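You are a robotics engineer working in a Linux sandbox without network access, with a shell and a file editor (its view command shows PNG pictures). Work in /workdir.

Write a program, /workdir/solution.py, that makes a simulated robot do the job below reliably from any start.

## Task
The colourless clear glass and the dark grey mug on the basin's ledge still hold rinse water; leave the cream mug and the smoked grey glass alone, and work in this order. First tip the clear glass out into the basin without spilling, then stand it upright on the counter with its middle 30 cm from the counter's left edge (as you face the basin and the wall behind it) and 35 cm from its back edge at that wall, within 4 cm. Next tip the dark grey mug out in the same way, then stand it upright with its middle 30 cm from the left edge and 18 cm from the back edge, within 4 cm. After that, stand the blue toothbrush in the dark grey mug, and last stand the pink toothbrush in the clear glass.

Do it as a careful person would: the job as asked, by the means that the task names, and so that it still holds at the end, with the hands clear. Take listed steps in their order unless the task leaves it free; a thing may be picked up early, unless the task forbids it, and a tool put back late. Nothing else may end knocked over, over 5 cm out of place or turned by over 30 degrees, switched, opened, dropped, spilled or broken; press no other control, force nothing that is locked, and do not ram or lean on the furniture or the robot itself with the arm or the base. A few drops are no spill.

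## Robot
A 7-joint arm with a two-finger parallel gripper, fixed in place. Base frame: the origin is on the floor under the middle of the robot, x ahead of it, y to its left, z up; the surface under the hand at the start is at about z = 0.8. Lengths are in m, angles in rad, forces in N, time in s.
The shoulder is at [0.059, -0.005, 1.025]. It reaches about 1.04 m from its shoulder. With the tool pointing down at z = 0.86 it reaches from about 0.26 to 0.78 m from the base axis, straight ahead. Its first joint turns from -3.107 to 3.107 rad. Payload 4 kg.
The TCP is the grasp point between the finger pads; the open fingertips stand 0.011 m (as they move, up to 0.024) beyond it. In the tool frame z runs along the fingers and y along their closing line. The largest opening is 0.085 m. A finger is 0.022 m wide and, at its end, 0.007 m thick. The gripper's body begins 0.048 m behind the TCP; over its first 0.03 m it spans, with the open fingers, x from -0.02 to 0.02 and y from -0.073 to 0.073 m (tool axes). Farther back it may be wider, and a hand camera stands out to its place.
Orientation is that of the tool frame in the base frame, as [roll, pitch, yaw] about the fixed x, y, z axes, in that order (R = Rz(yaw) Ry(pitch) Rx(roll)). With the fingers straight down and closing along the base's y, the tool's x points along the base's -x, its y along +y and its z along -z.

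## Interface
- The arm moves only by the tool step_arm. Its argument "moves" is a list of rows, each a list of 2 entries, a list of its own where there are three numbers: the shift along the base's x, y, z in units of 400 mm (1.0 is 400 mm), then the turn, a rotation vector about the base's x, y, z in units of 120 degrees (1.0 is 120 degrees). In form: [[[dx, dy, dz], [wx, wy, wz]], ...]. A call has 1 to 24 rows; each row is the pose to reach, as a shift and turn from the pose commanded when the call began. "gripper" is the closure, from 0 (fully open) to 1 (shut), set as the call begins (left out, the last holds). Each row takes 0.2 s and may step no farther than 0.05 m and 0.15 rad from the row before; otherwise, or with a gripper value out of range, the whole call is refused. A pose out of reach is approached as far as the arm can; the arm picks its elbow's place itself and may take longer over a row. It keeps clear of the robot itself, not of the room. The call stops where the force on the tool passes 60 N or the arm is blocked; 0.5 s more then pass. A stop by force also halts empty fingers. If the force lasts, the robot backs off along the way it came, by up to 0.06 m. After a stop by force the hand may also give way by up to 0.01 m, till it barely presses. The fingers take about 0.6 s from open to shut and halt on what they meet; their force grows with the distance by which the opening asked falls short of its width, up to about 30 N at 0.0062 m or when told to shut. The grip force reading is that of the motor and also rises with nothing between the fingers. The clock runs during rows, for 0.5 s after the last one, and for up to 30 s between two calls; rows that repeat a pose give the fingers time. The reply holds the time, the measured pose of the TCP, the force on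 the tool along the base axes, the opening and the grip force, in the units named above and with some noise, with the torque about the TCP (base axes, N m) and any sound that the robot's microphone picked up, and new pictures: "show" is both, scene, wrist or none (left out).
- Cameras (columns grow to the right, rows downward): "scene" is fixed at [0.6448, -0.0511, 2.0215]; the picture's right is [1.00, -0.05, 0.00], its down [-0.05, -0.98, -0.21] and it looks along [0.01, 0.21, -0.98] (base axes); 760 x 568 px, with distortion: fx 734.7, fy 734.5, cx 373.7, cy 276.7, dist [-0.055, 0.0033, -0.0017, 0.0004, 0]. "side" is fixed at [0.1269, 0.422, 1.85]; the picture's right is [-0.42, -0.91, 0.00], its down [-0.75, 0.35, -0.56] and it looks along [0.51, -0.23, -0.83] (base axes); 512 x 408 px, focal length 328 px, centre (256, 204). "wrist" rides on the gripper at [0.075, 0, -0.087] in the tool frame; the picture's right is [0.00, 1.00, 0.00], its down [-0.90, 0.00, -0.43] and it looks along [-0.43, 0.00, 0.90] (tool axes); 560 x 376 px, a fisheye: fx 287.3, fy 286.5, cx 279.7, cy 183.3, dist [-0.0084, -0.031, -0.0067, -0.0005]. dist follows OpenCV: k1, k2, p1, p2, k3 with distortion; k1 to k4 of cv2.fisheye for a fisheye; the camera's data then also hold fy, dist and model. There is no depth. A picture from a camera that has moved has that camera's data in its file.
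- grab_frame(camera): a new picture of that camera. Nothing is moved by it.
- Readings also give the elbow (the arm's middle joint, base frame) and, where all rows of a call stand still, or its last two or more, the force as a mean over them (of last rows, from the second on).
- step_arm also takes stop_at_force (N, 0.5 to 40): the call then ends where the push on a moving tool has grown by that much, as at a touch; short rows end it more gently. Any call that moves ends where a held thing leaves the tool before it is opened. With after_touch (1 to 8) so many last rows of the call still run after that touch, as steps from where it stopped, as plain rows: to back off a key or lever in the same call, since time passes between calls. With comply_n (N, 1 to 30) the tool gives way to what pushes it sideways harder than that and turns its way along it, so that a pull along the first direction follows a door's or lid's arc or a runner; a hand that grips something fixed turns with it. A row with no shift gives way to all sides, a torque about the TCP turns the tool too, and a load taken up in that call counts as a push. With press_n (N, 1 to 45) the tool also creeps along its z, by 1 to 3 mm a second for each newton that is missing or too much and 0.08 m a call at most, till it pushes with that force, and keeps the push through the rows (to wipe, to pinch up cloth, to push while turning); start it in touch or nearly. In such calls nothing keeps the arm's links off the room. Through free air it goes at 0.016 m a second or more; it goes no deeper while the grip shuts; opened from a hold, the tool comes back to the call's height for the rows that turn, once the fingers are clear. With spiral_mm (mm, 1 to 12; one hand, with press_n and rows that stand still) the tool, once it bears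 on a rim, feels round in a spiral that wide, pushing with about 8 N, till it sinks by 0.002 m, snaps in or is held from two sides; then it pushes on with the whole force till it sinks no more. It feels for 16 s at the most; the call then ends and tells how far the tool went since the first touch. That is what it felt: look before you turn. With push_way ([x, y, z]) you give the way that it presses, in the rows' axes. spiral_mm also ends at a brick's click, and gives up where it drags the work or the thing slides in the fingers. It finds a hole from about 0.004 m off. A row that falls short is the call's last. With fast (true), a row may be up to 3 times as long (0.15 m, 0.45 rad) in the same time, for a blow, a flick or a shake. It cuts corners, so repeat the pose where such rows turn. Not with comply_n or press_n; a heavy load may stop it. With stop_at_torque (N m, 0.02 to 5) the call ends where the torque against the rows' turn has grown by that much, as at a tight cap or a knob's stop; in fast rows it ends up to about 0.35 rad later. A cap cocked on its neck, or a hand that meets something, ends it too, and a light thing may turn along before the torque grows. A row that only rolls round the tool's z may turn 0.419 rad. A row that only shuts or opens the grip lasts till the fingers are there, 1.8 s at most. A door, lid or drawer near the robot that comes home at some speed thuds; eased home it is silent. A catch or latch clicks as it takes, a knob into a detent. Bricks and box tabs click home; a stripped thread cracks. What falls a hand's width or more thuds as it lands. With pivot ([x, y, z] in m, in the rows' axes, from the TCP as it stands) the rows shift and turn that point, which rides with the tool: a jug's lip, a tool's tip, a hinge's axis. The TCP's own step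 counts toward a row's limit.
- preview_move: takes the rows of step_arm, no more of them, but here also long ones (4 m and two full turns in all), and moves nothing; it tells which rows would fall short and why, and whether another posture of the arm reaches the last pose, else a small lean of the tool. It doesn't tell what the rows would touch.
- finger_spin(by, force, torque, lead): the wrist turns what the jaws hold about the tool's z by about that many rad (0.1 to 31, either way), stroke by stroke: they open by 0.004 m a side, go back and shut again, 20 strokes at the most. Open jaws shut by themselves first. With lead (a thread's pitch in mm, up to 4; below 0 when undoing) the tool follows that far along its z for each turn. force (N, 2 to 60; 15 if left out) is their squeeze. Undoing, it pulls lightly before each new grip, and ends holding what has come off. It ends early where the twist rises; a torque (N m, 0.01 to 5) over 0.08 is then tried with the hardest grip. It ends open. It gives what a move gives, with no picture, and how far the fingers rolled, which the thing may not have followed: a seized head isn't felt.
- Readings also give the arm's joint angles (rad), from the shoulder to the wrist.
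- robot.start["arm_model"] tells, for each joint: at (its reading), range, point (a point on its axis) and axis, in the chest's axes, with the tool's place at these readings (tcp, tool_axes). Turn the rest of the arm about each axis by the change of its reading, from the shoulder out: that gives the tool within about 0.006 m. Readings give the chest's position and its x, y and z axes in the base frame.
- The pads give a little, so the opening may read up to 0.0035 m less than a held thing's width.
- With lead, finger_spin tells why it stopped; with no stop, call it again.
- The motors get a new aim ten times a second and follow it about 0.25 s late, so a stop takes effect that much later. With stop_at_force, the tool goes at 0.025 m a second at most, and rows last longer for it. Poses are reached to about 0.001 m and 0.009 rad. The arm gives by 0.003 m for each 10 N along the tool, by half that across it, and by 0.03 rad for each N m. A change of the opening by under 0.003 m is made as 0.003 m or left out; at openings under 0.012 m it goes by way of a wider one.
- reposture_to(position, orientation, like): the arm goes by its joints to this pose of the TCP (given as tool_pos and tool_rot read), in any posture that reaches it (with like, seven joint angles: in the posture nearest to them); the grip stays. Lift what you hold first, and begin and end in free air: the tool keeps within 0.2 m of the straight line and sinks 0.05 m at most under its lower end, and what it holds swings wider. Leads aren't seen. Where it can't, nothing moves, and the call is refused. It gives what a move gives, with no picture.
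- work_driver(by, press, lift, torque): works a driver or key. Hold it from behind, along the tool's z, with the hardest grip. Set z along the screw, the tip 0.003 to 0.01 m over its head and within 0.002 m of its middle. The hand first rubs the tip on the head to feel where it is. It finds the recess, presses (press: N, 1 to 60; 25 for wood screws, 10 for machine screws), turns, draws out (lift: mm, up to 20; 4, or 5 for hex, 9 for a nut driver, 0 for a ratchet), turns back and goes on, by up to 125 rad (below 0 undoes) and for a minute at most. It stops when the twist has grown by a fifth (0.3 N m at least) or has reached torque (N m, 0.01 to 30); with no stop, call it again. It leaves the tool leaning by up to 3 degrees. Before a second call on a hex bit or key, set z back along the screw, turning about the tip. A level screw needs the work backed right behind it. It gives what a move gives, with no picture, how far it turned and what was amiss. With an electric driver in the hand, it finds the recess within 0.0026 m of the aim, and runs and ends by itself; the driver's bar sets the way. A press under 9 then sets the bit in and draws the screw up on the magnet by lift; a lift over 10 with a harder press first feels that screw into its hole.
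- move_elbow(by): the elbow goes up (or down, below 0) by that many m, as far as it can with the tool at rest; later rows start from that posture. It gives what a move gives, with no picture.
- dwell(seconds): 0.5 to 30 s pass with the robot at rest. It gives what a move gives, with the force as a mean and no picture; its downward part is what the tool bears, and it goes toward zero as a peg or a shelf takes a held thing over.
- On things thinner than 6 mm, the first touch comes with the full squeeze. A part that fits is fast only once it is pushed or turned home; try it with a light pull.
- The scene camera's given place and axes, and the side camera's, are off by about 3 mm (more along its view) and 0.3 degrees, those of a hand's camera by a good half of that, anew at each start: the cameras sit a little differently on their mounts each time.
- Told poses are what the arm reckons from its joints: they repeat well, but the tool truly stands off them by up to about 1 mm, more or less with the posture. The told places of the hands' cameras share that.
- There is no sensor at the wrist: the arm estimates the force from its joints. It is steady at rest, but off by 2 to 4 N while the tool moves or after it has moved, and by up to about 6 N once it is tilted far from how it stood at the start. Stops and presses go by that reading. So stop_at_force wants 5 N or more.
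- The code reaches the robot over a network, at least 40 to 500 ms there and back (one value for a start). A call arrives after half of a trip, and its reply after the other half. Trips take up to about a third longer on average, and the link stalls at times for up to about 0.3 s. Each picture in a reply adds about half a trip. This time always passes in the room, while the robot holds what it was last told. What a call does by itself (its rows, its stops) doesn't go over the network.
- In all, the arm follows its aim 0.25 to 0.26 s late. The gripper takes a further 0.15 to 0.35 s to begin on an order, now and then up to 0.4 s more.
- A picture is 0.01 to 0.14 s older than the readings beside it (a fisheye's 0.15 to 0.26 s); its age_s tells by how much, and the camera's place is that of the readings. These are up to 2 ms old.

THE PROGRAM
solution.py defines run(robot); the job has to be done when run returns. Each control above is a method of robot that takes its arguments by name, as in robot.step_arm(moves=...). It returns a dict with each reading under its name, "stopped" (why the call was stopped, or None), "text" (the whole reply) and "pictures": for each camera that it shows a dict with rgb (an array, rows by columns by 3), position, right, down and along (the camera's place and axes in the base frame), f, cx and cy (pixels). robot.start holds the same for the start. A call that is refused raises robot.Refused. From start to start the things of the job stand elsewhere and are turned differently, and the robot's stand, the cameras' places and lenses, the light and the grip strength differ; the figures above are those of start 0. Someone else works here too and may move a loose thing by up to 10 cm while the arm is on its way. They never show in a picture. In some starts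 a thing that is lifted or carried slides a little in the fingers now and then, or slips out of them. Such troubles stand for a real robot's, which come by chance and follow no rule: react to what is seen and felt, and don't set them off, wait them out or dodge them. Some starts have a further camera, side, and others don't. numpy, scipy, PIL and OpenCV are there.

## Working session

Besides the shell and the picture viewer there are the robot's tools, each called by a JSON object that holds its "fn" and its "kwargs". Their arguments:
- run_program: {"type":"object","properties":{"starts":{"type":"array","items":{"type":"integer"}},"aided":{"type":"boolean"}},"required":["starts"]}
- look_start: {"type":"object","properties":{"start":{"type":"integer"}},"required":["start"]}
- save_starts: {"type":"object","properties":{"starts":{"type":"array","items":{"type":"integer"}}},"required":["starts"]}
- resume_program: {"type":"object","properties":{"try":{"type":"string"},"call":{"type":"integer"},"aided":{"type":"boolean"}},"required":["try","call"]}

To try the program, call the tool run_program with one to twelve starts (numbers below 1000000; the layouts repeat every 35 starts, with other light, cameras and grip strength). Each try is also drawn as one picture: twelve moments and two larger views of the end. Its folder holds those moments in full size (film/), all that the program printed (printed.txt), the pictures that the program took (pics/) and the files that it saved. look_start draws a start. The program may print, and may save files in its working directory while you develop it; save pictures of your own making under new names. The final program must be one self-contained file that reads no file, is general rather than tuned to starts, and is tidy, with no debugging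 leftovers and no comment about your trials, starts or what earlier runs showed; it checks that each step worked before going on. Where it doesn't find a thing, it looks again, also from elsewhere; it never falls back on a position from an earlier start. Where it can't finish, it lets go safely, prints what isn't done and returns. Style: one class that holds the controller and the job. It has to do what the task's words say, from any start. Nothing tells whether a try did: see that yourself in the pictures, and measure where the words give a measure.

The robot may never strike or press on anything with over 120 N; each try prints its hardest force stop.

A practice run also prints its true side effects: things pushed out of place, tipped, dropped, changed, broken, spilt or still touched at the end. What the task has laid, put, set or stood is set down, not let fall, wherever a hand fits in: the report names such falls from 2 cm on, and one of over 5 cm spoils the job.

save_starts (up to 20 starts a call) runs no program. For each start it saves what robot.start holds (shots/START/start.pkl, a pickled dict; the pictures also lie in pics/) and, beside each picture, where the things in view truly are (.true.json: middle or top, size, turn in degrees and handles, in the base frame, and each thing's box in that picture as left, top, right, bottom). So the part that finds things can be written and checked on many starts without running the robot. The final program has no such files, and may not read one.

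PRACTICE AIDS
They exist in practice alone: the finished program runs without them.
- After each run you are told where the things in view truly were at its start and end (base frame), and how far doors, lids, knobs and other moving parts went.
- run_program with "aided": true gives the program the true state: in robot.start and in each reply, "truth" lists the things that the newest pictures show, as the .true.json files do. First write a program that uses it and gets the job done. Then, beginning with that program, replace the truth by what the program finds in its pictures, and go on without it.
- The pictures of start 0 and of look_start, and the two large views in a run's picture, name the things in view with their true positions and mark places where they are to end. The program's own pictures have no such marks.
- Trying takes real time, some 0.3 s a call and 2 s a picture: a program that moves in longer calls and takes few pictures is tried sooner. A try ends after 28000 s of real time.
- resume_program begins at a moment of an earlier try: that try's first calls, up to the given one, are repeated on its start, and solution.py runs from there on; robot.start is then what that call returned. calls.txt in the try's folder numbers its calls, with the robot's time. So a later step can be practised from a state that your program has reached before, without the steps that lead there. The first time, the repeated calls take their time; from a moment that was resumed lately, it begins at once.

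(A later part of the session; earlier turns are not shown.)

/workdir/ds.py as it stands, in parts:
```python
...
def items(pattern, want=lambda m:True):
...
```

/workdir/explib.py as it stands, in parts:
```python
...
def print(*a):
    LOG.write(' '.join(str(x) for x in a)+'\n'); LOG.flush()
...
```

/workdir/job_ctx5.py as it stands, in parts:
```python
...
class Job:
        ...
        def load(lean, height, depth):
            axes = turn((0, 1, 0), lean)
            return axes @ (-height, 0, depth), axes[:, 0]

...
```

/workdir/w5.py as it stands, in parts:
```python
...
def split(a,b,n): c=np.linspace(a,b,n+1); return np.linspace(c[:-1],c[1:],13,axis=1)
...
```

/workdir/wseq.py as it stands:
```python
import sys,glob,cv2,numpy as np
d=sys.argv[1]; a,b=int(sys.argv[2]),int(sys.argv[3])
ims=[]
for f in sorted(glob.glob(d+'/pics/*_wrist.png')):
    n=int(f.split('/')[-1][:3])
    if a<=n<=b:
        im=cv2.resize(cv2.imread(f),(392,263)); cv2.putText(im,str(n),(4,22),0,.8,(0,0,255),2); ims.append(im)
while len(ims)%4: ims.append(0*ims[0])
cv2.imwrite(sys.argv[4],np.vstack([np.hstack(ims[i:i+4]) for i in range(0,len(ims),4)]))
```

View /workdir/v/a.png

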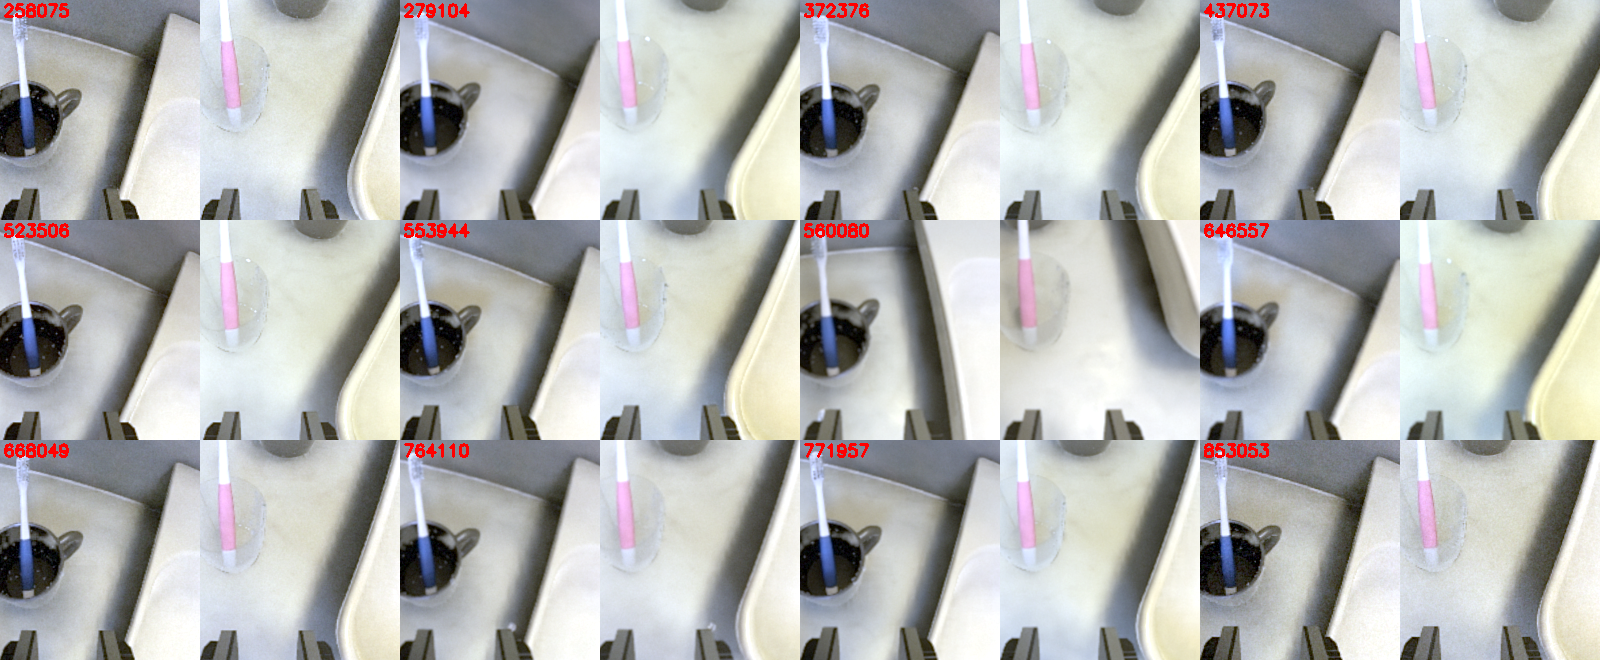

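View /workdir/runs/033_start372376/film.png

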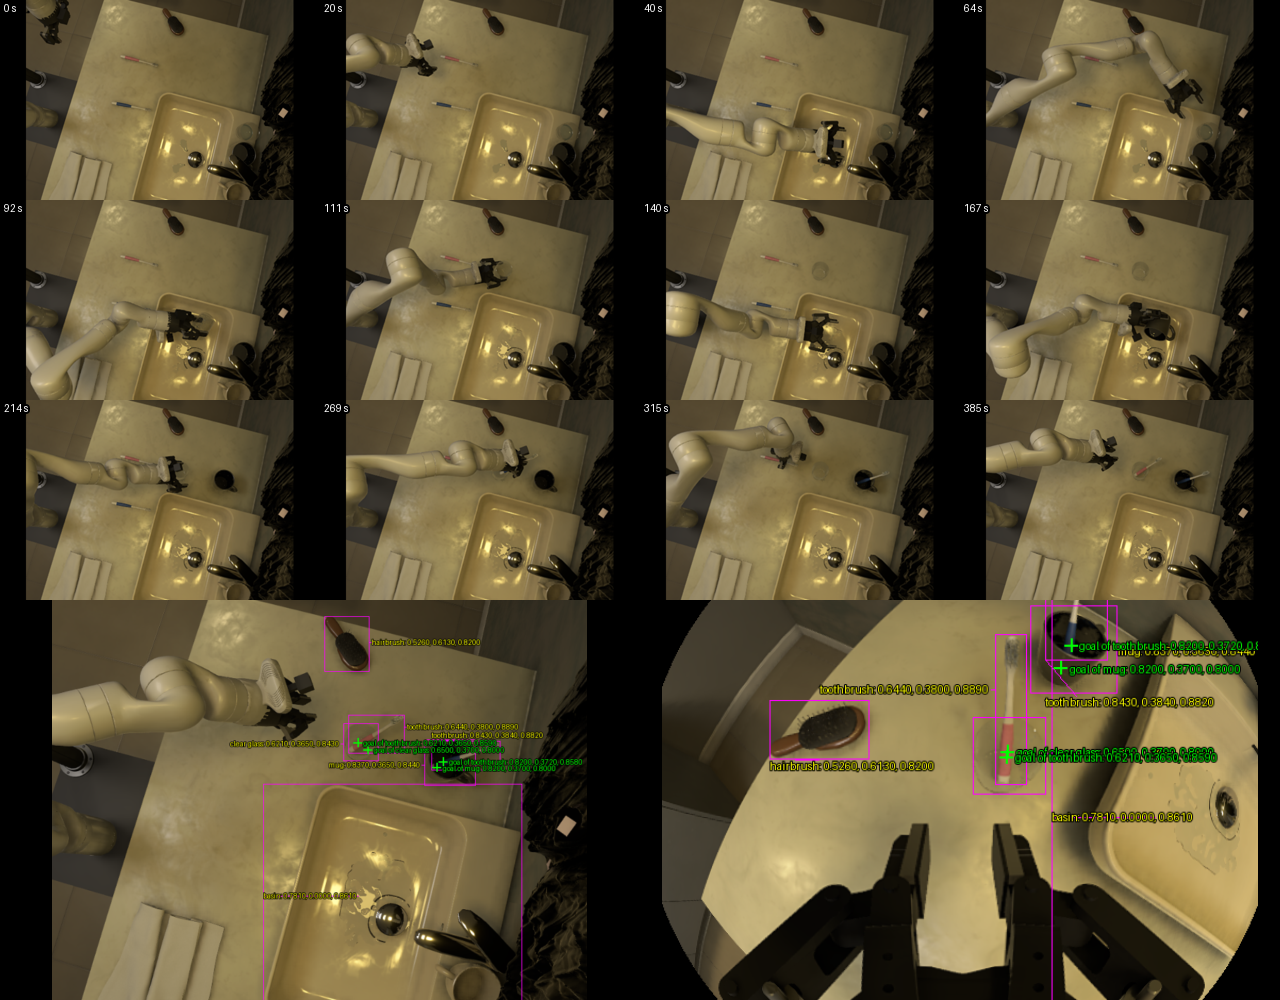

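```bash
cd /workdir && cat > w51.py <<'E'
# per try: tag each wrist picture by camera pose: G = about to pinch a brush, H = brush carried before a cup
import sys,glob,json,numpy as np
for d in sorted(glob.glob(sys.argv[1])):
    row=[]
    for f in sorted(glob.glob(d+'/pics/*_wrist.json')):
        j=json.load(open(f)); n=int(f.split('/')[-1][:3])
        r,dn,al=(np.array(j[k]) for k in ('right','down','along'))
        z=-0.43*dn+0.90*al; x=-0.90*dn-0.43*al
        tcp=np.array(j['position'])-0.075*x+0.087*z
        if z[2]<-0.6 and tcp[2]<0.9: row.append('G%d(%.2f,%.2f)'%(n,tcp[0],tcp[1]))
    print(d[9:],' '.join(row))
E
python w51.py 'runs/033_*'; grep -il "left the tool\|thud" runs/033_*/calls.txt runs/033_*/printed.txt; awk '{print $4}' runs/033_start853053/calls.txt | sort | uniq -c; grep -v "step_arm$\|dwell$\|grab_frame$\|reposture_to$" runs/033_*/calls.txt | head
```

```text
start258075 G159(0.47,0.03) G177(0.47,0.02) G220(0.43,0.32)
start279104 G155(0.48,0.28) G171(0.47,0.34) G214(0.37,0.37)
start372376 G158(0.43,0.16) G178(0.43,0.18) G222(0.45,0.38)
start437073 G152(0.48,0.32) G197(0.45,0.38)
start523506 G156(0.43,0.16) G176(0.43,0.17) G221(0.45,0.38)
start553944 G150(0.46,0.28) G194(0.35,0.17)
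start560080 G169(0.45,-0.19) G212(0.45,0.02)
start646557 G151(0.47,0.27) G166(0.42,0.33) G210(0.41,0.43)
start668049 G150(0.42,0.15) G164(0.36,0.18) G206(0.39,0.37)
start764110 G158(0.57,0.19) G180(0.44,0.07) G223(0.41,0.21)
start771957 G161(0.49,0.10) G206(0.33,0.34)
start853053 G158(0.48,0.11) G176(0.50,0.18) G196(0.41,0.17) G238(0.42,0.28)
     61 dwell
     59 grab_frame
     44 reposture_to
     92 step_arm
```

```bash
cd /workdir && python - <<'E'
G={258075:[(159,177)],279104:[(155,171)],372376:[(158,178)],523506:[(156,176)],646557:[(151,166)],668049:[(150,164)],764110:[(158,180)],853053:[(158,176),(176,196)]}
for k,v in G.items():
    C={int(l.split()[0]):(float(l.split()[1]),l.split()[3]) for l in open(f'runs/033_start{k}/calls.txt') if l[0].isdigit()}
    for a,b in v:
        print(k,' '.join('%d:%s%.1f'%(n,{'step_arm':'S','dwell':'d','grab_frame':'PIC','reposture_to':'R'}[C[n][1]],C[n][0]-C[n-1][0]) for n in range(a,b+1)))
E
python - <<'E'
import cv2,glob,numpy as np
G={258075:[(159,177)],279104:[(155,171)],372376:[(158,178)],523506:[(156,176)],646557:[(151,166)],668049:[(150,164)],764110:[(158,180)],853053:[(158,176),(176,196)]}
rows=[]
for k,v in G.items():
    F={int(f.split('/')[-1][:3]):f for f in glob.glob(f'/workdir/runs/033_start{k}/pics/*_wrist.png')}
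    for a,b in v:
        ns=[max(n for n in F if n<a),a]+[n for n in sorted(F) if a<n<b][-2:]+[b]
        ims=[]
        for n in ns:
            im=cv2.resize(cv2.imread(F[n]),(300,201)); im=np.uint8(np.clip(im*1.4,0,255)); cv2.putText(im,f'{k}:{n}',(4,18),0,.6,(0,0,255),2); ims.append(im)
        rows.append(np.hstack(ims))
cv2.imwrite('/workdir/v/b.png',np.vstack(rows[:5])); cv2.imwrite('/workdir/v/c.png',np.vstack(rows[5:]))
E
```

```text
258075 159:PIC0.1 160:d1.3 161:PIC0.1 162:S2.1 163:S4.2 164:d1.2 165:PIC0.1 166:S1.4 167:S2.6 168:R2.3 169:R2.4 170:d1.1 171:PIC0.2 172:S1.5 173:d1.1 174:PIC0.1 175:R2.0 176:R1.8 177:d1.1
279104 155:S4.3 156:d1.2 157:PIC0.3 158:S1.6 159:S2.7 160:R2.4 161:R2.3 162:d1.3 163:PIC0.2 164:S1.8 165:d1.3 166:PIC0.2 167:R2.3 168:R2.2 169:d1.2 170:PIC0.3 171:S1.6
372376 158:S2.3 159:d1.1 160:PIC0.2 161:d1.4 162:PIC0.1 163:S1.3 164:S4.3 165:d1.1 166:PIC0.2 167:S1.4 168:S2.6 169:R2.3 170:R2.3 171:d1.1 172:PIC0.2 173:S2.2 174:d1.1 175:PIC0.2 176:R2.2 177:R2.0 178:d1.2
523506 156:PIC0.2 157:S2.4 158:d1.2 159:PIC0.2 160:d1.4 161:PIC0.2 162:S1.7 163:S4.3 164:d1.2 165:PIC0.1 166:S1.8 167:S2.7 168:R2.4 169:R2.4 170:d1.2 171:PIC0.2 172:S1.7 173:d1.1 174:PIC0.2 175:R2.3 176:R2.1
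646557 151:S1.3 152:S4.2 153:d1.1 154:PIC0.0 155:S1.5 156:S2.5 157:R2.3 158:R2.2 159:d1.1 160:PIC0.1 161:S1.4 162:d1.1 163:PIC0.1 164:R2.1 165:R2.1 166:d1.1
668049 150:S2.0 151:S4.2 152:d1.1 153:PIC0.1 154:S1.5 155:S2.6 156:R2.4 157:R2.9 158:d1.1 159:PIC0.1 160:S1.7 161:d1.1 162:PIC0.0 163:R2.7 164:d1.1
764110 158:d1.1 159:PIC0.1 160:S2.2 161:d1.1 162:PIC0.0 163:d1.3 164:PIC0.1 165:S1.2 166:S4.2 167:d1.0 168:PIC0.1 169:S1.4 170:S2.6 171:R2.2 172:R2.2 173:d1.0 174:PIC0.1 175:S1.6 176:d1.1 177:PIC0.0 178:R1.9 179:R1.9 180:d1.1
853053 158:S1.5 159:R2.4 160:S1.7 161:d1.2 162:PIC0.2 163:S1.4 164:S2.7 165:S1.4 166:S1.7 167:R1.9 168:R2.4 169:d1.2 170:PIC0.3 171:d1.3 172:PIC0.2 173:S2.5 174:d1.1 175:PIC0.3 176:d1.5
853053 176:d1.5 177:PIC0.2 178:S1.4 179:S4.3 180:d1.2 181:PIC0.2 182:S1.6 183:S2.7 184:R2.5 185:R2.3 186:d1.2 187:PIC0.2 188:S1.8 189:d1.2 190:PIC0.3 191:R2.6 192:d1.2 193:PIC0.2 194:S1.8 195:d1.3 196:PIC0.2
```

View /workdir/v/b.png

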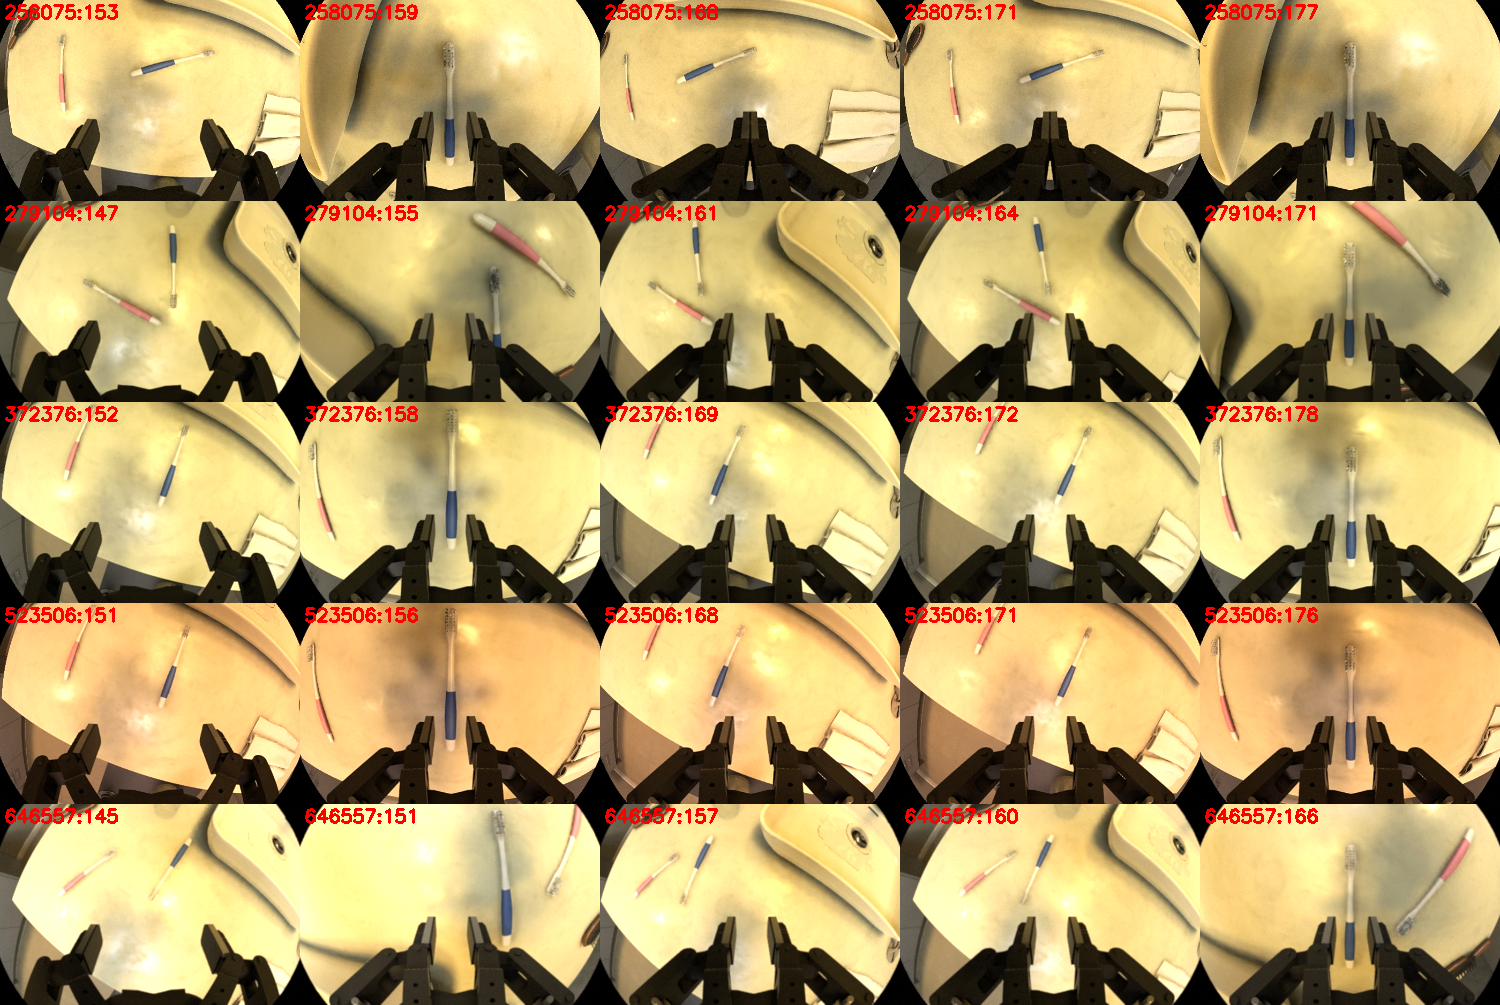

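View /workdir/v/c.png

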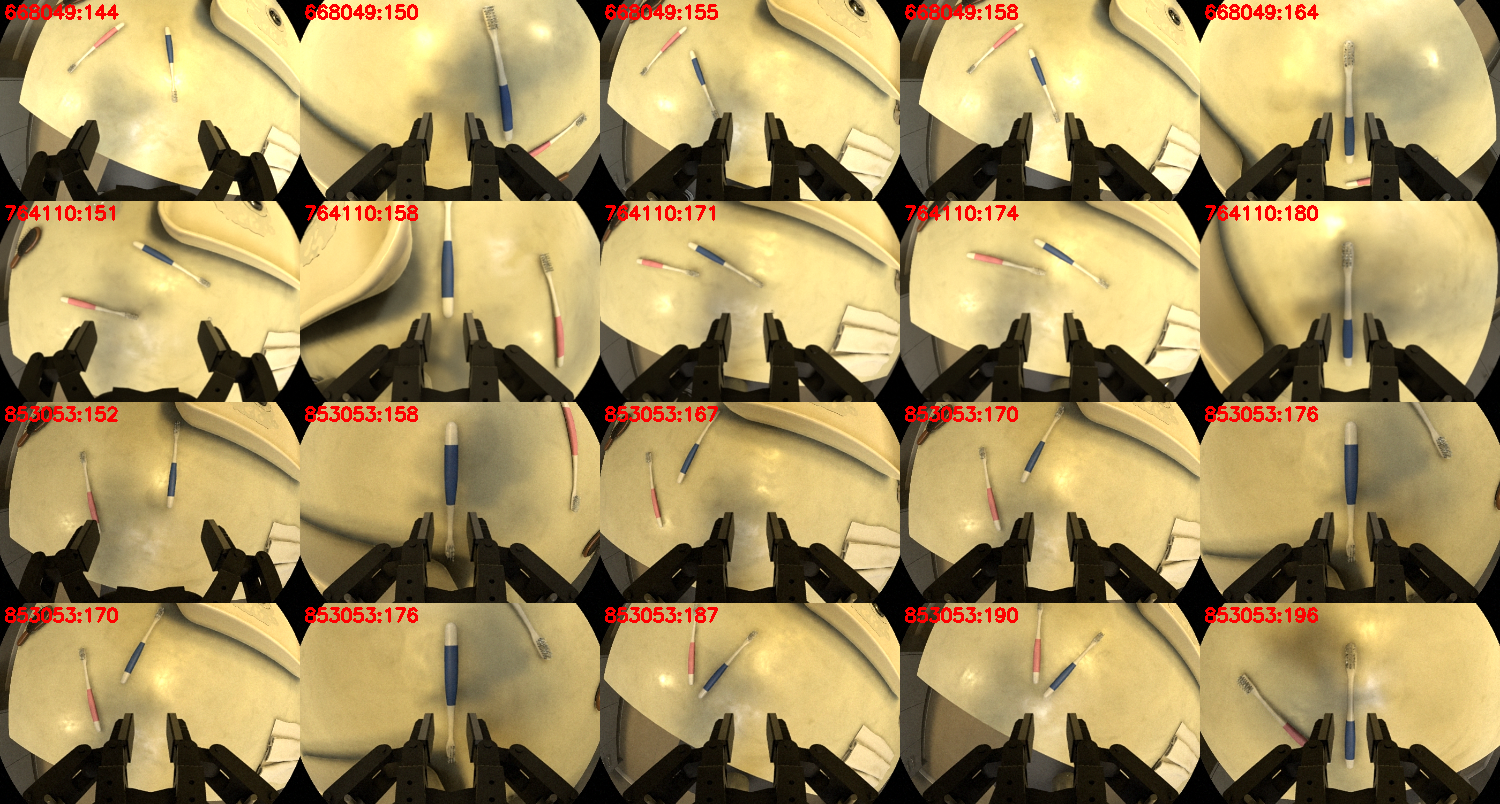

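```bash
cd /workdir && python - <<'E'
import glob
G={258075:[(159,177)],279104:[(155,171)],372376:[(158,178)],523506:[(156,176)],646557:[(151,166)],668049:[(150,164)],764110:[(158,180)],853053:[(158,176),(176,196)],560080:[(169,169)],771957:[(161,161)],437073:[(152,152)],553944:[(150,150)]}
for k,v in G.items():
    d=f'runs/033_start{k}'
    C={int(l.split()[0]):(float(l.split()[1]),l.split()[3]) for l in open(d+'/calls.txt') if l[0].isdigit()}
    P=sorted(int(f.split('/')[-1][:3]) for f in glob.glob(d+'/pics/*.png') if not f.split('/')[-1].startswith('000'))
    g=[n for n in C if C[n][1]=='grab_frame']; assert len(g)==len(P),(k,len(g),len(P))
    M=dict(zip(P,g)); print(k,'pictures before first brush grip:',P.index(v[0][0]),'after last listed:',len(P)-P.index(v[-1][1]))
    for a,b in v:
        if a!=b: print('   ',' '.join('%s%.1f'%({'step_arm':'S','dwell':'d','grab_frame':'PIC','reposture_to':'R'}[C[n][1]],C[n][0]-C[n-1][0]) for n in range(M[a],M[b]+1)))
E
python wseq.py runs/033_start560080 1 150 v/b.png
```

```text
258075 pictures before first brush grip: 27 after last listed: 26
    PIC0.1 S1.1 S2.3 S1.4 S1.6 S2.0 R5.0 d1.1 PIC0.1 S1.7 d1.1 PIC0.2 S1.9 R3.8 S1.6 d1.2 PIC0.1
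279104 pictures before first brush grip: 25 after last listed: 26
    PIC0.2 S2.2 R4.8 R4.6 d1.3 PIC0.3 S1.6 d1.3 PIC0.2 S1.5 R4.7 R4.7 S1.7 d1.2 PIC0.3
372376 pictures before first brush grip: 27 after last listed: 26
    PIC0.2 S1.2 S2.3 S1.2 S2.5 S1.4 S1.3 S2.4 R2.8 d1.1 PIC0.1 S1.7 d1.2 PIC0.1 S1.4 R1.9 S1.6 d1.1 PIC0.1
523506 pictures before first brush grip: 27 after last listed: 26
    PIC0.2 S1.4 S2.3 S1.3 S2.5 S1.5 S1.6 S2.4 R2.8 d1.2 PIC0.2 S1.8 d1.2 PIC0.2 S1.5 R1.9 S1.7 d1.2 PIC0.2
646557 pictures before first brush grip: 25 after last listed: 26
    PIC0.1 S2.2 R4.0 R3.9 d1.1 PIC0.0 S1.5 d1.1 PIC0.1 S1.3 R8.8 S1.6 d1.1 PIC0.0
668049 pictures before first brush grip: 25 after last listed: 26
    PIC0.1 S1.9 R10.1 d1.1 PIC0.1 S1.7 d1.0 PIC0.1 S1.4 R8.7 S1.6 d1.1 PIC0.1
764110 pictures before first brush grip: 27 after last listed: 26
    PIC0.1 S1.2 S2.2 S1.6 S3.0 S1.3 S1.2 S2.3 R4.7 R4.7 d1.0 PIC0.1 S1.6 d1.1 PIC0.0 S1.3 R6.2 S1.5 d1.1 PIC0.1
853053 pictures before first brush grip: 27 after last listed: 26
    PIC0.2 S1.2 S2.3 S1.5 S1.5 S2.4 R8.4 d1.2 PIC0.2 S1.8 d1.3 PIC0.2 S1.5 R8.8 S1.7 d1.2 PIC0.2
    PIC0.2 S1.4 S2.3 S1.3 S3.8 S1.8 S1.4 S2.3 R7.1 d1.2 PIC0.2 S2.0 d1.2 PIC0.3 S1.5 R2.4 S1.7 d1.2 PIC0.2
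560080 pictures before first brush grip: 27 after last listed: 26
771957 pictures before first brush grip: 27 after last listed: 26
437073 pictures before first brush grip: 25 after last listed: 26
553944 pictures before first brush grip: 25 after last listed: 26
```

View /workdir/v/b.png

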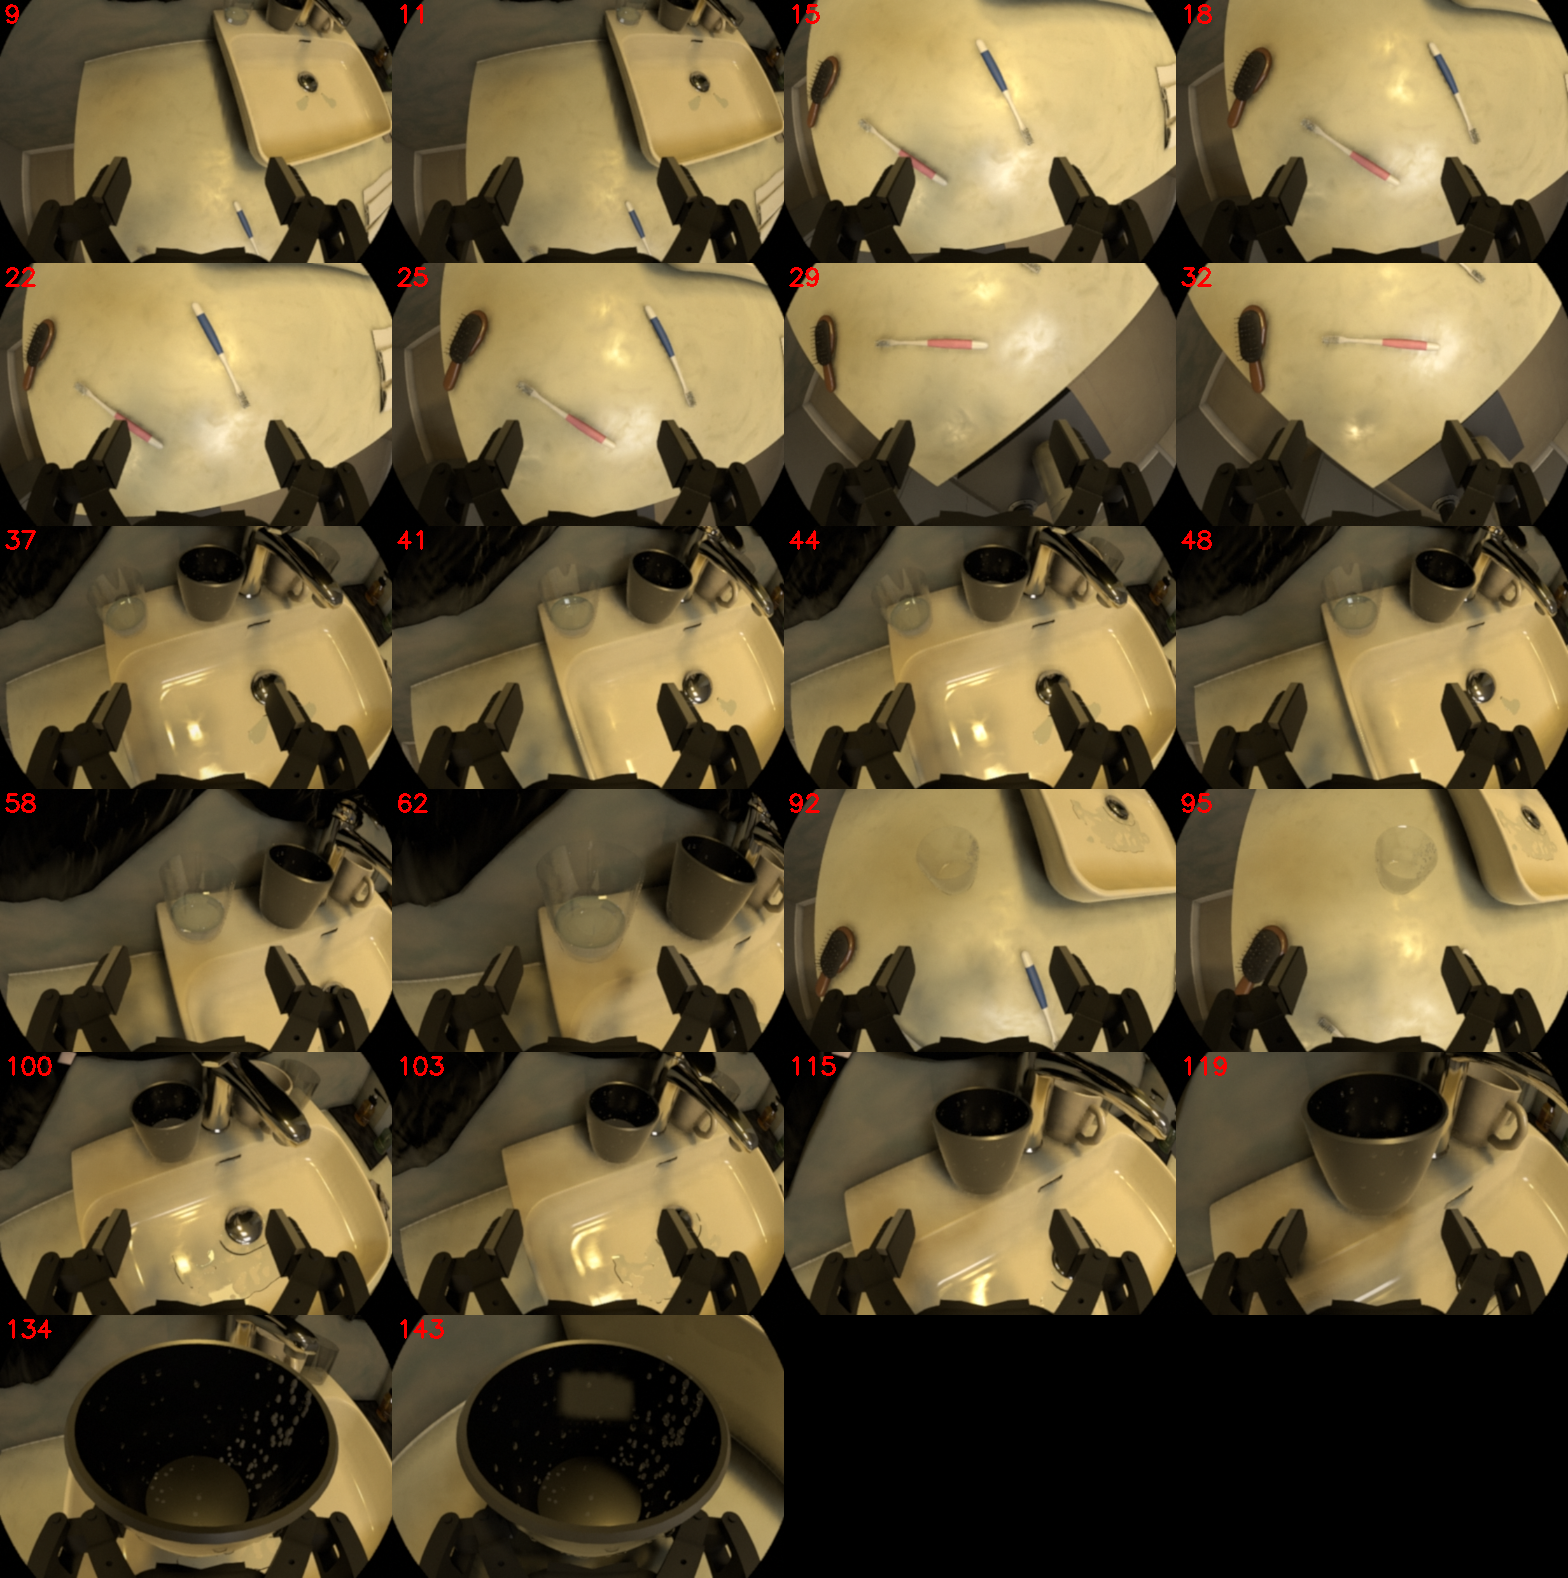

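```bash
cd /workdir && cmp solution.py runs/033_start853053/solution.py && echo same && python -c "
import random,os
random.seed(8)
L=[16,15,31,21,17,3,6,1,27,26,5,0]
S=[35*random.randrange(3000,28000)+l for l in L]; print(S,[s for s in S if any(d.endswith('start%d'%s) for d in os.listdir('runs'))])"
```

```text
same
[364996, 529810, 535531, 249886, 326497, 913328, 155196, 202686, 261967, 388806, 685725, 345135] []
```

{"fn": "run_program", "kwargs": {"starts": [364996,529810,535531,249886,326497,913328,155196,202686,261967,388806,685725,345135]}}

```text
start 364996: the program ran to its end; ended at 388 s after 229 calls; force stops 0; side effects: none; picture: runs/034_start364996/film.png
truly, at the start (base frame, m): clear glass middle [0.207, -0.956, 0.965], turned 82.0 degrees; basin middle [0.0, -0.781, 0.861], turned 180.0 degrees; left counter top top [0.41, -0.73, 0.8], turned 180.0 degrees; mug middle [0.055, -0.926, 0.966], turned 175.0 degrees; toothbrush middle [0.174, -0.49, 0.808], turned 149.0 degrees; toothbrush middle [0.445, -0.404, 0.808], turned 116.0 degrees
truly, at the end (base frame, m): clear glass middle [0.358, -0.635, 0.843], turned 98.0 degrees; basin middle [0.0, -0.781, 0.861], turned 180.0 degrees; left counter top top [0.41, -0.73, 0.8], turned 180.0 degrees; mug middle [0.363, -0.827, 0.844], turned -170.0 degrees; toothbrush middle [0.391, -0.848, 0.882], turned -71.0 degrees; toothbrush middle [0.372, -0.658, 0.889], turned -64.0 degrees; hairbrush middle [0.613, -0.526, 0.82], turned -132.0 degrees
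truly, parts that move: pop-up plug slides from 0 (shut) to 11 (open) mm: -0 at the start, -0 to -0 on the way, -0 at the end; tap lever turns from 0 (shut) to 24 (open) degrees: -0 at the start, -0 to -0 on the way, -0 at the end; tap heat collar turns from -45 (shut) to 45 (open) degrees: -33 at the start, -33 to -33 on the way, -33 at the end
The job is done.

start 529810: the program ran to its end; ended at 470 s after 241 calls; force stops 0; side effects: none; picture: runs/034_start529810/film.png
truly, at the start (base frame, m): clear glass middle [0.988, -0.141, 0.965], turned -80.0 degrees; basin middle [0.831, -0.35, 0.861], turned -90.0 degrees; left counter top top [0.78, 0.06, 0.8], turned -90.0 degrees; mug middle [0.997, -0.287, 0.966], turned -40.0 degrees; toothbrush middle [0.576, -0.077, 0.808], turned -168.0 degrees; toothbrush middle [0.408, -0.083, 0.808], turned 87.0 degrees
truly, at the end (base frame, m): clear glass middle [0.702, 0.021, 0.843], turned -73.0 degrees; basin middle [0.831, -0.35, 0.861], turned -90.0 degrees; left counter top top [0.78, 0.06, 0.8], turned -90.0 degrees; mug middle [0.884, 0.008, 0.844], turned -44.0 degrees; toothbrush middle [0.898, 0.022, 0.882], turned 3.0 degrees; toothbrush middle [0.729, 0.02, 0.889], turned 2.0 degrees; hairbrush middle [0.576, 0.263, 0.82], turned -42.0 degrees
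truly, parts that move: pop-up plug slides from 0 (shut) to 11 (open) mm: -0 at the start, -0 to -0 on the way, -0 at the end; tap lever turns from 0 (shut) to 24 (open) degrees: -0 at the start, -0 to -0 on the way, -0 at the end; tap heat collar turns from -45 (shut) to 45 (open) degrees: -33 at the start, -33 to -33 on the way, -33 at the end
The job is done.

start 535531: the program ran to its end; ended at 431 s after 251 calls; force stops 0; side effects: none; picture: runs/034_start535531/film.png
truly, at the start (base frame, m): clear glass middle [0.991, -0.137, 0.965], turned -154.0 degrees; basin middle [0.831, -0.35, 0.861], turned -90.0 degrees; left counter top top [0.78, 0.06, 0.8], turned -90.0 degrees; mug middle [0.997, -0.287, 0.966], turned -40.0 degrees; toothbrush middle [0.529, -0.068, 0.808], turned 96.0 degrees; toothbrush middle [0.466, 0.068, 0.808], turned -179.0 degrees
truly, at the end (base frame, m): clear glass middle [0.698, 0.022, 0.843], turned -142.0 degrees; basin middle [0.831, -0.35, 0.861], turned -90.0 degrees; left counter top top [0.78, 0.06, 0.8], turned -90.0 degrees; mug middle [0.882, 0.006, 0.844], turned -47.0 degrees; toothbrush middle [0.897, 0.021, 0.882], turned 0.0 degrees; toothbrush middle [0.725, 0.024, 0.889], turned 2.0 degrees; hairbrush middle [0.576, 0.263, 0.82], turned -42.0 degrees
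truly, parts that move: tap lever turns from 0 (shut) to 24 (open) degrees: -0 at the start, -0 to -0 on the way, -0 at the end; tap heat collar turns from -45 (shut) to 45 (open) degrees: -33 at the start, -33 to -33 on the way, -33 at the end; pop-up plug slides from 0 (shut) to 11 (open) mm: -0 at the start, -0 to -0 on the way, -0 at the end
The job is done.

start 249886: the program ran to its end; ended at 390 s after 231 calls; force stops 0; side effects: none; picture: runs/034_start249886/film.png
truly, at the start (base frame, m): clear glass middle [0.955, 0.156, 0.965], turned 83.0 degrees; basin middle [0.781, -0.05, 0.861], turned -90.0 degrees; left counter top top [0.73, 0.36, 0.8], turned -90.0 degrees; mug middle [0.947, 0.013, 0.966], turned -40.0 degrees; toothbrush middle [0.488, 0.23, 0.808], turned 16.0 degrees; toothbrush middle [0.393, 0.346, 0.808], turned -180.0 degrees
truly, at the end (base frame, m): clear glass middle [0.642, 0.31, 0.843], turned 96.0 degrees; basin middle [0.781, -0.05, 0.861], turned -90.0 degrees; left counter top top [0.73, 0.36, 0.8], turned -90.0 degrees; mug middle [0.836, 0.323, 0.844], turned -28.0 degrees; toothbrush middle [0.845, 0.34, 0.882], turned 26.0 degrees; toothbrush middle [0.667, 0.32, 0.889], turned 28.0 degrees; hairbrush middle [0.526, 0.563, 0.82], turned -42.0 degrees
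truly, parts that move: tap lever turns from 0 (shut) to 24 (open) degrees: -0 at the start, -0 to -0 on the way, -0 at the end; pop-up plug slides from 0 (shut) to 11 (open) mm: -0 at the start, -0 to -0 on the way, -0 at the end; tap heat collar turns from -45 (shut) to 45 (open) degrees: -33 at the start, -33 to -33 on the way, -33 at the end
The job is done.

start 326497: the program ran to its end; ended at 561 s after 273 calls; force stops 0; side effects: none; picture: runs/034_start326497/film.png
truly, at the start (base frame, m): clear glass middle [0.942, 0.091, 0.965], turned 178.0 degrees; basin middle [0.781, -0.1, 0.861], turned -90.0 degrees; left counter top top [0.73, 0.31, 0.8], turned -90.0 degrees; mug middle [0.947, -0.037, 0.966], turned -40.0 degrees; toothbrush middle [0.617, 0.167, 0.808], turned 173.0 degrees; toothbrush middle [0.403, 0.349, 0.808], turned 4.0 degrees
truly, at the end (base frame, m): clear glass middle [0.64, 0.272, 0.843], turned -148.0 degrees; basin middle [0.781, -0.1, 0.861], turned -90.0 degrees; left counter top top [0.73, 0.31, 0.8], turned -90.0 degrees; mug middle [0.831, 0.258, 0.844], turned -39.0 degrees; toothbrush middle [0.842, 0.278, 0.882], turned 21.0 degrees; toothbrush middle [0.664, 0.284, 0.889], turned 25.0 degrees; hairbrush middle [0.526, 0.513, 0.82], turned -42.0 degrees
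truly, parts that move: tap lever turns from 0 (shut) to 24 (open) degrees: -0 at the start, -0 to -0 on the way, -0 at the end; pop-up plug slides from 0 (shut) to 11 (open) mm: -0 at the start, -0 to -0 on the way, -0 at the end; tap heat collar turns from -45 (shut) to 45 (open) degrees: -33 at the start, -33 to -33 on the way, -33 at the end
The job is done.

start 913328: the program ran to its end; ended at 401 s after 262 calls; force stops 0; side effects: none; picture: runs/034_start913328/film.png
truly, at the start (base frame, m): clear glass middle [0.922, 0.149, 0.965], turned -177.0 degrees; basin middle [0.781, -0.05, 0.861], turned -90.0 degrees; left counter top top [0.73, 0.36, 0.8], turned -90.0 degrees; mug middle [0.947, 0.013, 0.966], turned -40.0 degrees; toothbrush middle [0.624, 0.227, 0.808], turned 18.0 degrees; toothbrush middle [0.431, 0.259, 0.808], turned 70.0 degrees
truly, at the end (base frame, m): clear glass middle [0.646, 0.31, 0.843], turned -159.0 degrees; basin middle [0.781, -0.05, 0.861], turned -90.0 degrees; left counter top top [0.73, 0.36, 0.8], turned -90.0 degrees; mug middle [0.841, 0.325, 0.844], turned -28.0 degrees; toothbrush middle [0.85, 0.343, 0.882], turned 22.0 degrees; toothbrush middle [0.671, 0.32, 0.889], turned 30.0 degrees; hairbrush middle [0.526, 0.563, 0.82], turned -42.0 degrees
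truly, parts that move: tap lever turns from 0 (shut) to 24 (open) degrees: -0 at the start, -0 to -0 on the way, -0 at the end; pop-up plug slides from 0 (shut) to 11 (open) mm: -0 at the start, -0 to -0 on the way, -0 at the end; tap heat collar turns from -45 (shut) to 45 (open) degrees: -33 at the start, -33 to -33 on the way, -33 at the end
The job is done.

start 155196: the program ran to its end; ended at 369 s after 234 calls; force stops 0; side effects: none; picture: runs/034_start155196/film.png
truly, at the start (base frame, m): clear glass middle [0.937, 0.063, 0.965], turned -90.0 degrees; basin middle [0.781, -0.1, 0.861], turned -90.0 degrees; left counter top top [0.73, 0.31, 0.8], turned -90.0 degrees; mug middle [0.947, -0.037, 0.966], turned -40.0 degrees; toothbrush middle [0.559, 0.173, 0.808], turned 1.0 degrees; toothbrush middle [0.398, 0.325, 0.808], turned -3.0 degrees
truly, at the end (base frame, m): clear glass middle [0.648, 0.265, 0.843], turned -24.0 degrees; basin middle [0.781, -0.1, 0.861], turned -90.0 degrees; left counter top top [0.73, 0.31, 0.8], turned -90.0 degrees; mug middle [0.837, 0.266, 0.844], turned -34.0 degrees; toothbrush middle [0.848, 0.284, 0.882], turned 21.0 degrees; toothbrush middle [0.672, 0.277, 0.889], turned 26.0 degrees; hairbrush middle [0.526, 0.513, 0.82], turned -42.0 degrees
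truly, parts that move: tap lever turns from 0 (shut) to 24 (open) degrees: -0 at the start, -0 to -0 on the way, -0 at the end; tap heat collar turns from -45 (shut) to 45 (open) degrees: -33 at the start, -33 to -33 on the way, -33 at the end; pop-up plug slides from 0 (shut) to 11 (open) mm: -0 at the start, -0 to -0 on the way, -0 at the end
The job is done.

start 202686: the program ran to its end; ended at 382 s after 229 calls; force stops 0; side effects: none; picture: runs/034_start202686/film.png
truly, at the start (base frame, m): clear glass middle [0.937, 0.063, 0.965], turned -90.0 degrees; basin middle [0.781, -0.1, 0.861], turned -90.0 degrees; left counter top top [0.73, 0.31, 0.8], turned -90.0 degrees; mug middle [0.947, -0.037, 0.966], turned -40.0 degrees; toothbrush middle [0.603, 0.21, 0.808], turned 179.0 degrees; toothbrush middle [0.402, 0.191, 0.808], turned -23.0 degrees
truly, at the end (base frame, m): clear glass middle [0.649, 0.267, 0.843], turned -32.0 degrees; basin middle [0.781, -0.1, 0.861], turned -90.0 degrees; left counter top top [0.73, 0.31, 0.8], turned -90.0 degrees; mug middle [0.84, 0.268, 0.844], turned -34.0 degrees; toothbrush middle [0.851, 0.284, 0.882], turned 20.0 degrees; toothbrush middle [0.673, 0.278, 0.889], turned 29.0 degrees; hairbrush middle [0.526, 0.513, 0.82], turned -42.0 degrees
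truly, parts that move: tap lever turns from 0 (shut) to 24 (open) degrees: -0 at the start, -0 to -0 on the way, -0 at the end; tap heat collar turns from -45 (shut) to 45 (open) degrees: -33 at the start, -33 to -33 on the way, -33 at the end; pop-up plug slides from 0 (shut) to 11 (open) mm: -0 at the start, -0 to -0 on the way, -0 at the end
The job is done.

start 261967: the program ran to its end; ended at 438 s after 251 calls; force stops 0; side effects: none; picture: runs/034_start261967/film.png
truly, at the start (base frame, m): clear glass middle [0.958, 0.11, 0.965], turned 84.0 degrees; basin middle [0.781, -0.1, 0.861], turned -90.0 degrees; left counter top top [0.73, 0.31, 0.8], turned -90.0 degrees; mug middle [0.947, -0.037, 0.966], turned -40.0 degrees; toothbrush middle [0.517, 0.173, 0.808], turned 8.0 degrees; toothbrush middle [0.4, 0.256, 0.808], turned -161.0 degrees
truly, at the end (base frame, m): clear glass middle [0.642, 0.268, 0.843], turned 102.0 degrees; basin middle [0.781, -0.1, 0.861], turned -90.0 degrees; left counter top top [0.73, 0.31, 0.8], turned -90.0 degrees; mug middle [0.834, 0.258, 0.844], turned -40.0 degrees; toothbrush middle [0.846, 0.276, 0.882], turned 23.0 degrees; toothbrush middle [0.667, 0.279, 0.889], turned 24.0 degrees; hairbrush middle [0.526, 0.513, 0.82], turned -42.0 degrees
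truly, parts that move: tap lever turns from 0 (shut) to 24 (open) degrees: -0 at the start, -0 to -0 on the way, -0 at the end; pop-up plug slides from 0 (shut) to 11 (open) mm: -0 at the start, -0 to -0 on the way, -0 at the end; tap heat collar turns from -45 (shut) to 45 (open) degrees: -33 at the start, -33 to -33 on the way, -33 at the end
The job is done.

start 388806: the program ran to its end; ended at 347 s after 216 calls; force stops 0; side effects: none; picture: runs/034_start388806/film.png
truly, at the start (base frame, m): clear glass middle [0.937, 0.063, 0.965], turned -90.0 degrees; basin middle [0.781, -0.1, 0.861], turned -90.0 degrees; left counter top top [0.73, 0.31, 0.8], turned -90.0 degrees; mug middle [0.947, -0.037, 0.966], turned -40.0 degrees; toothbrush middle [0.489, 0.164, 0.808], turned 56.0 degrees; toothbrush middle [0.411, 0.352, 0.808], turned 20.0 degrees
truly, at the end (base frame, m): clear glass middle [0.646, 0.264, 0.843], turned -51.0 degrees; basin middle [0.781, -0.1, 0.861], turned -90.0 degrees; left counter top top [0.73, 0.31, 0.8], turned -90.0 degrees; mug middle [0.836, 0.264, 0.844], turned -37.0 degrees; toothbrush middle [0.849, 0.279, 0.882], turned 19.0 degrees; toothbrush middle [0.671, 0.273, 0.889], turned 22.0 degrees; hairbrush middle [0.526, 0.513, 0.82], turned -42.0 degrees; top left vanity drawer middle [0.4, 0.36, 0.678], slid to 0.0 (shut 0.0, open 0.465)
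truly, parts that move: tap lever turns from 0 (shut) to 24 (open) degrees: -0 at the start, -0 to -0 on the way, -0 at the end; top left vanity drawer slides from 0 (shut) to 465 (open) mm: 0 at the start, 0 to 0 on the way, 0 at the end; tap heat collar turns from -45 (shut) to 45 (open) degrees: -33 at the start, -33 to -33 on the way, -33 at the end; pop-up plug slides from 0 (shut) to 11 (open) mm: -0 at the start, -0 to -0 on the way, -0 at the end; second left vanity drawer slides from 0 (shut) to 465 (open) mm: 0 at the start, 0 to 0 on the way, 0 at the end; third left vanity drawer slides from 0 (shut) to 465 (open) mm: 0 at the start, 0 to 0 on the way, 0 at the end
The job is done.

start 685725: the program ran to its end; ended at 352 s after 223 calls; force stops 0; side effects: none; picture: runs/034_start685725/film.png
truly, at the start (base frame, m): clear glass middle [0.948, 0.107, 0.965], turned 86.0 degrees; basin middle [0.781, -0.1, 0.861], turned -90.0 degrees; left counter top top [0.73, 0.31, 0.8], turned -90.0 degrees; mug middle [0.947, -0.037, 0.966], turned -40.0 degrees; toothbrush middle [0.448, 0.023, 0.808], turned 75.0 degrees; toothbrush middle [0.361, 0.317, 0.808], turned 131.0 degrees
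truly, at the end (base frame, m): clear glass middle [0.642, 0.271, 0.843], turned 107.0 degrees; basin middle [0.781, -0.1, 0.861], turned -90.0 degrees; left counter top top [0.73, 0.31, 0.8], turned -90.0 degrees; mug middle [0.834, 0.259, 0.844], turned -37.0 degrees; toothbrush middle [0.846, 0.276, 0.882], turned 21.0 degrees; toothbrush middle [0.666, 0.284, 0.889], turned 25.0 degrees; hairbrush middle [0.526, 0.513, 0.82], turned -42.0 degrees
truly, parts that move: tap lever turns from 0 (shut) to 24 (open) degrees: -0 at the start, -0 to -0 on the way, -0 at the end; pop-up plug slides from 0 (shut) to 11 (open) mm: -0 at the start, -0 to -0 on the way, -0 at the end; tap heat collar turns from -45 (shut) to 45 (open) degrees: -33 at the start, -33 to -33 on the way, -33 at the end
The job is done.

start 345135: the program ran to its end; ended at 451 s after 217 calls; force stops 0; side effects: none; picture: runs/034_start345135/film.png
truly, at the start (base frame, m): clear glass middle [0.922, 0.166, 0.965], turned -179.0 degrees; basin middle [0.781, -0.05, 0.861], turned -90.0 degrees; left counter top top [0.73, 0.36, 0.8], turned -90.0 degrees; mug middle [0.947, 0.013, 0.966], turned -40.0 degrees; toothbrush middle [0.501, 0.374, 0.808], turned 89.0 degrees; toothbrush middle [0.372, 0.388, 0.808], turned 30.0 degrees
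truly, at the end (base frame, m): clear glass middle [0.632, 0.322, 0.843], turned -162.0 degrees; basin middle [0.781, -0.05, 0.861], turned -90.0 degrees; left counter top top [0.73, 0.36, 0.8], turned -90.0 degrees; mug middle [0.84, 0.312, 0.844], turned -28.0 degrees; toothbrush middle [0.848, 0.331, 0.882], turned 24.0 degrees; toothbrush middle [0.654, 0.336, 0.889], turned 31.0 degrees; hairbrush middle [0.526, 0.563, 0.82], turned -42.0 degrees
truly, parts that move: tap lever turns from 0 (shut) to 24 (open) degrees: -0 at the start, -0 to -0 on the way, -0 at the end; pop-up plug slides from 0 (shut) to 11 (open) mm: -0 at the start, -0 to -0 on the way, -0 at the end; tap heat collar turns from -45 (shut) to 45 (open) degrees: -33 at the start, -33 to -33 on the way, -33 at the end
The job is done.
```

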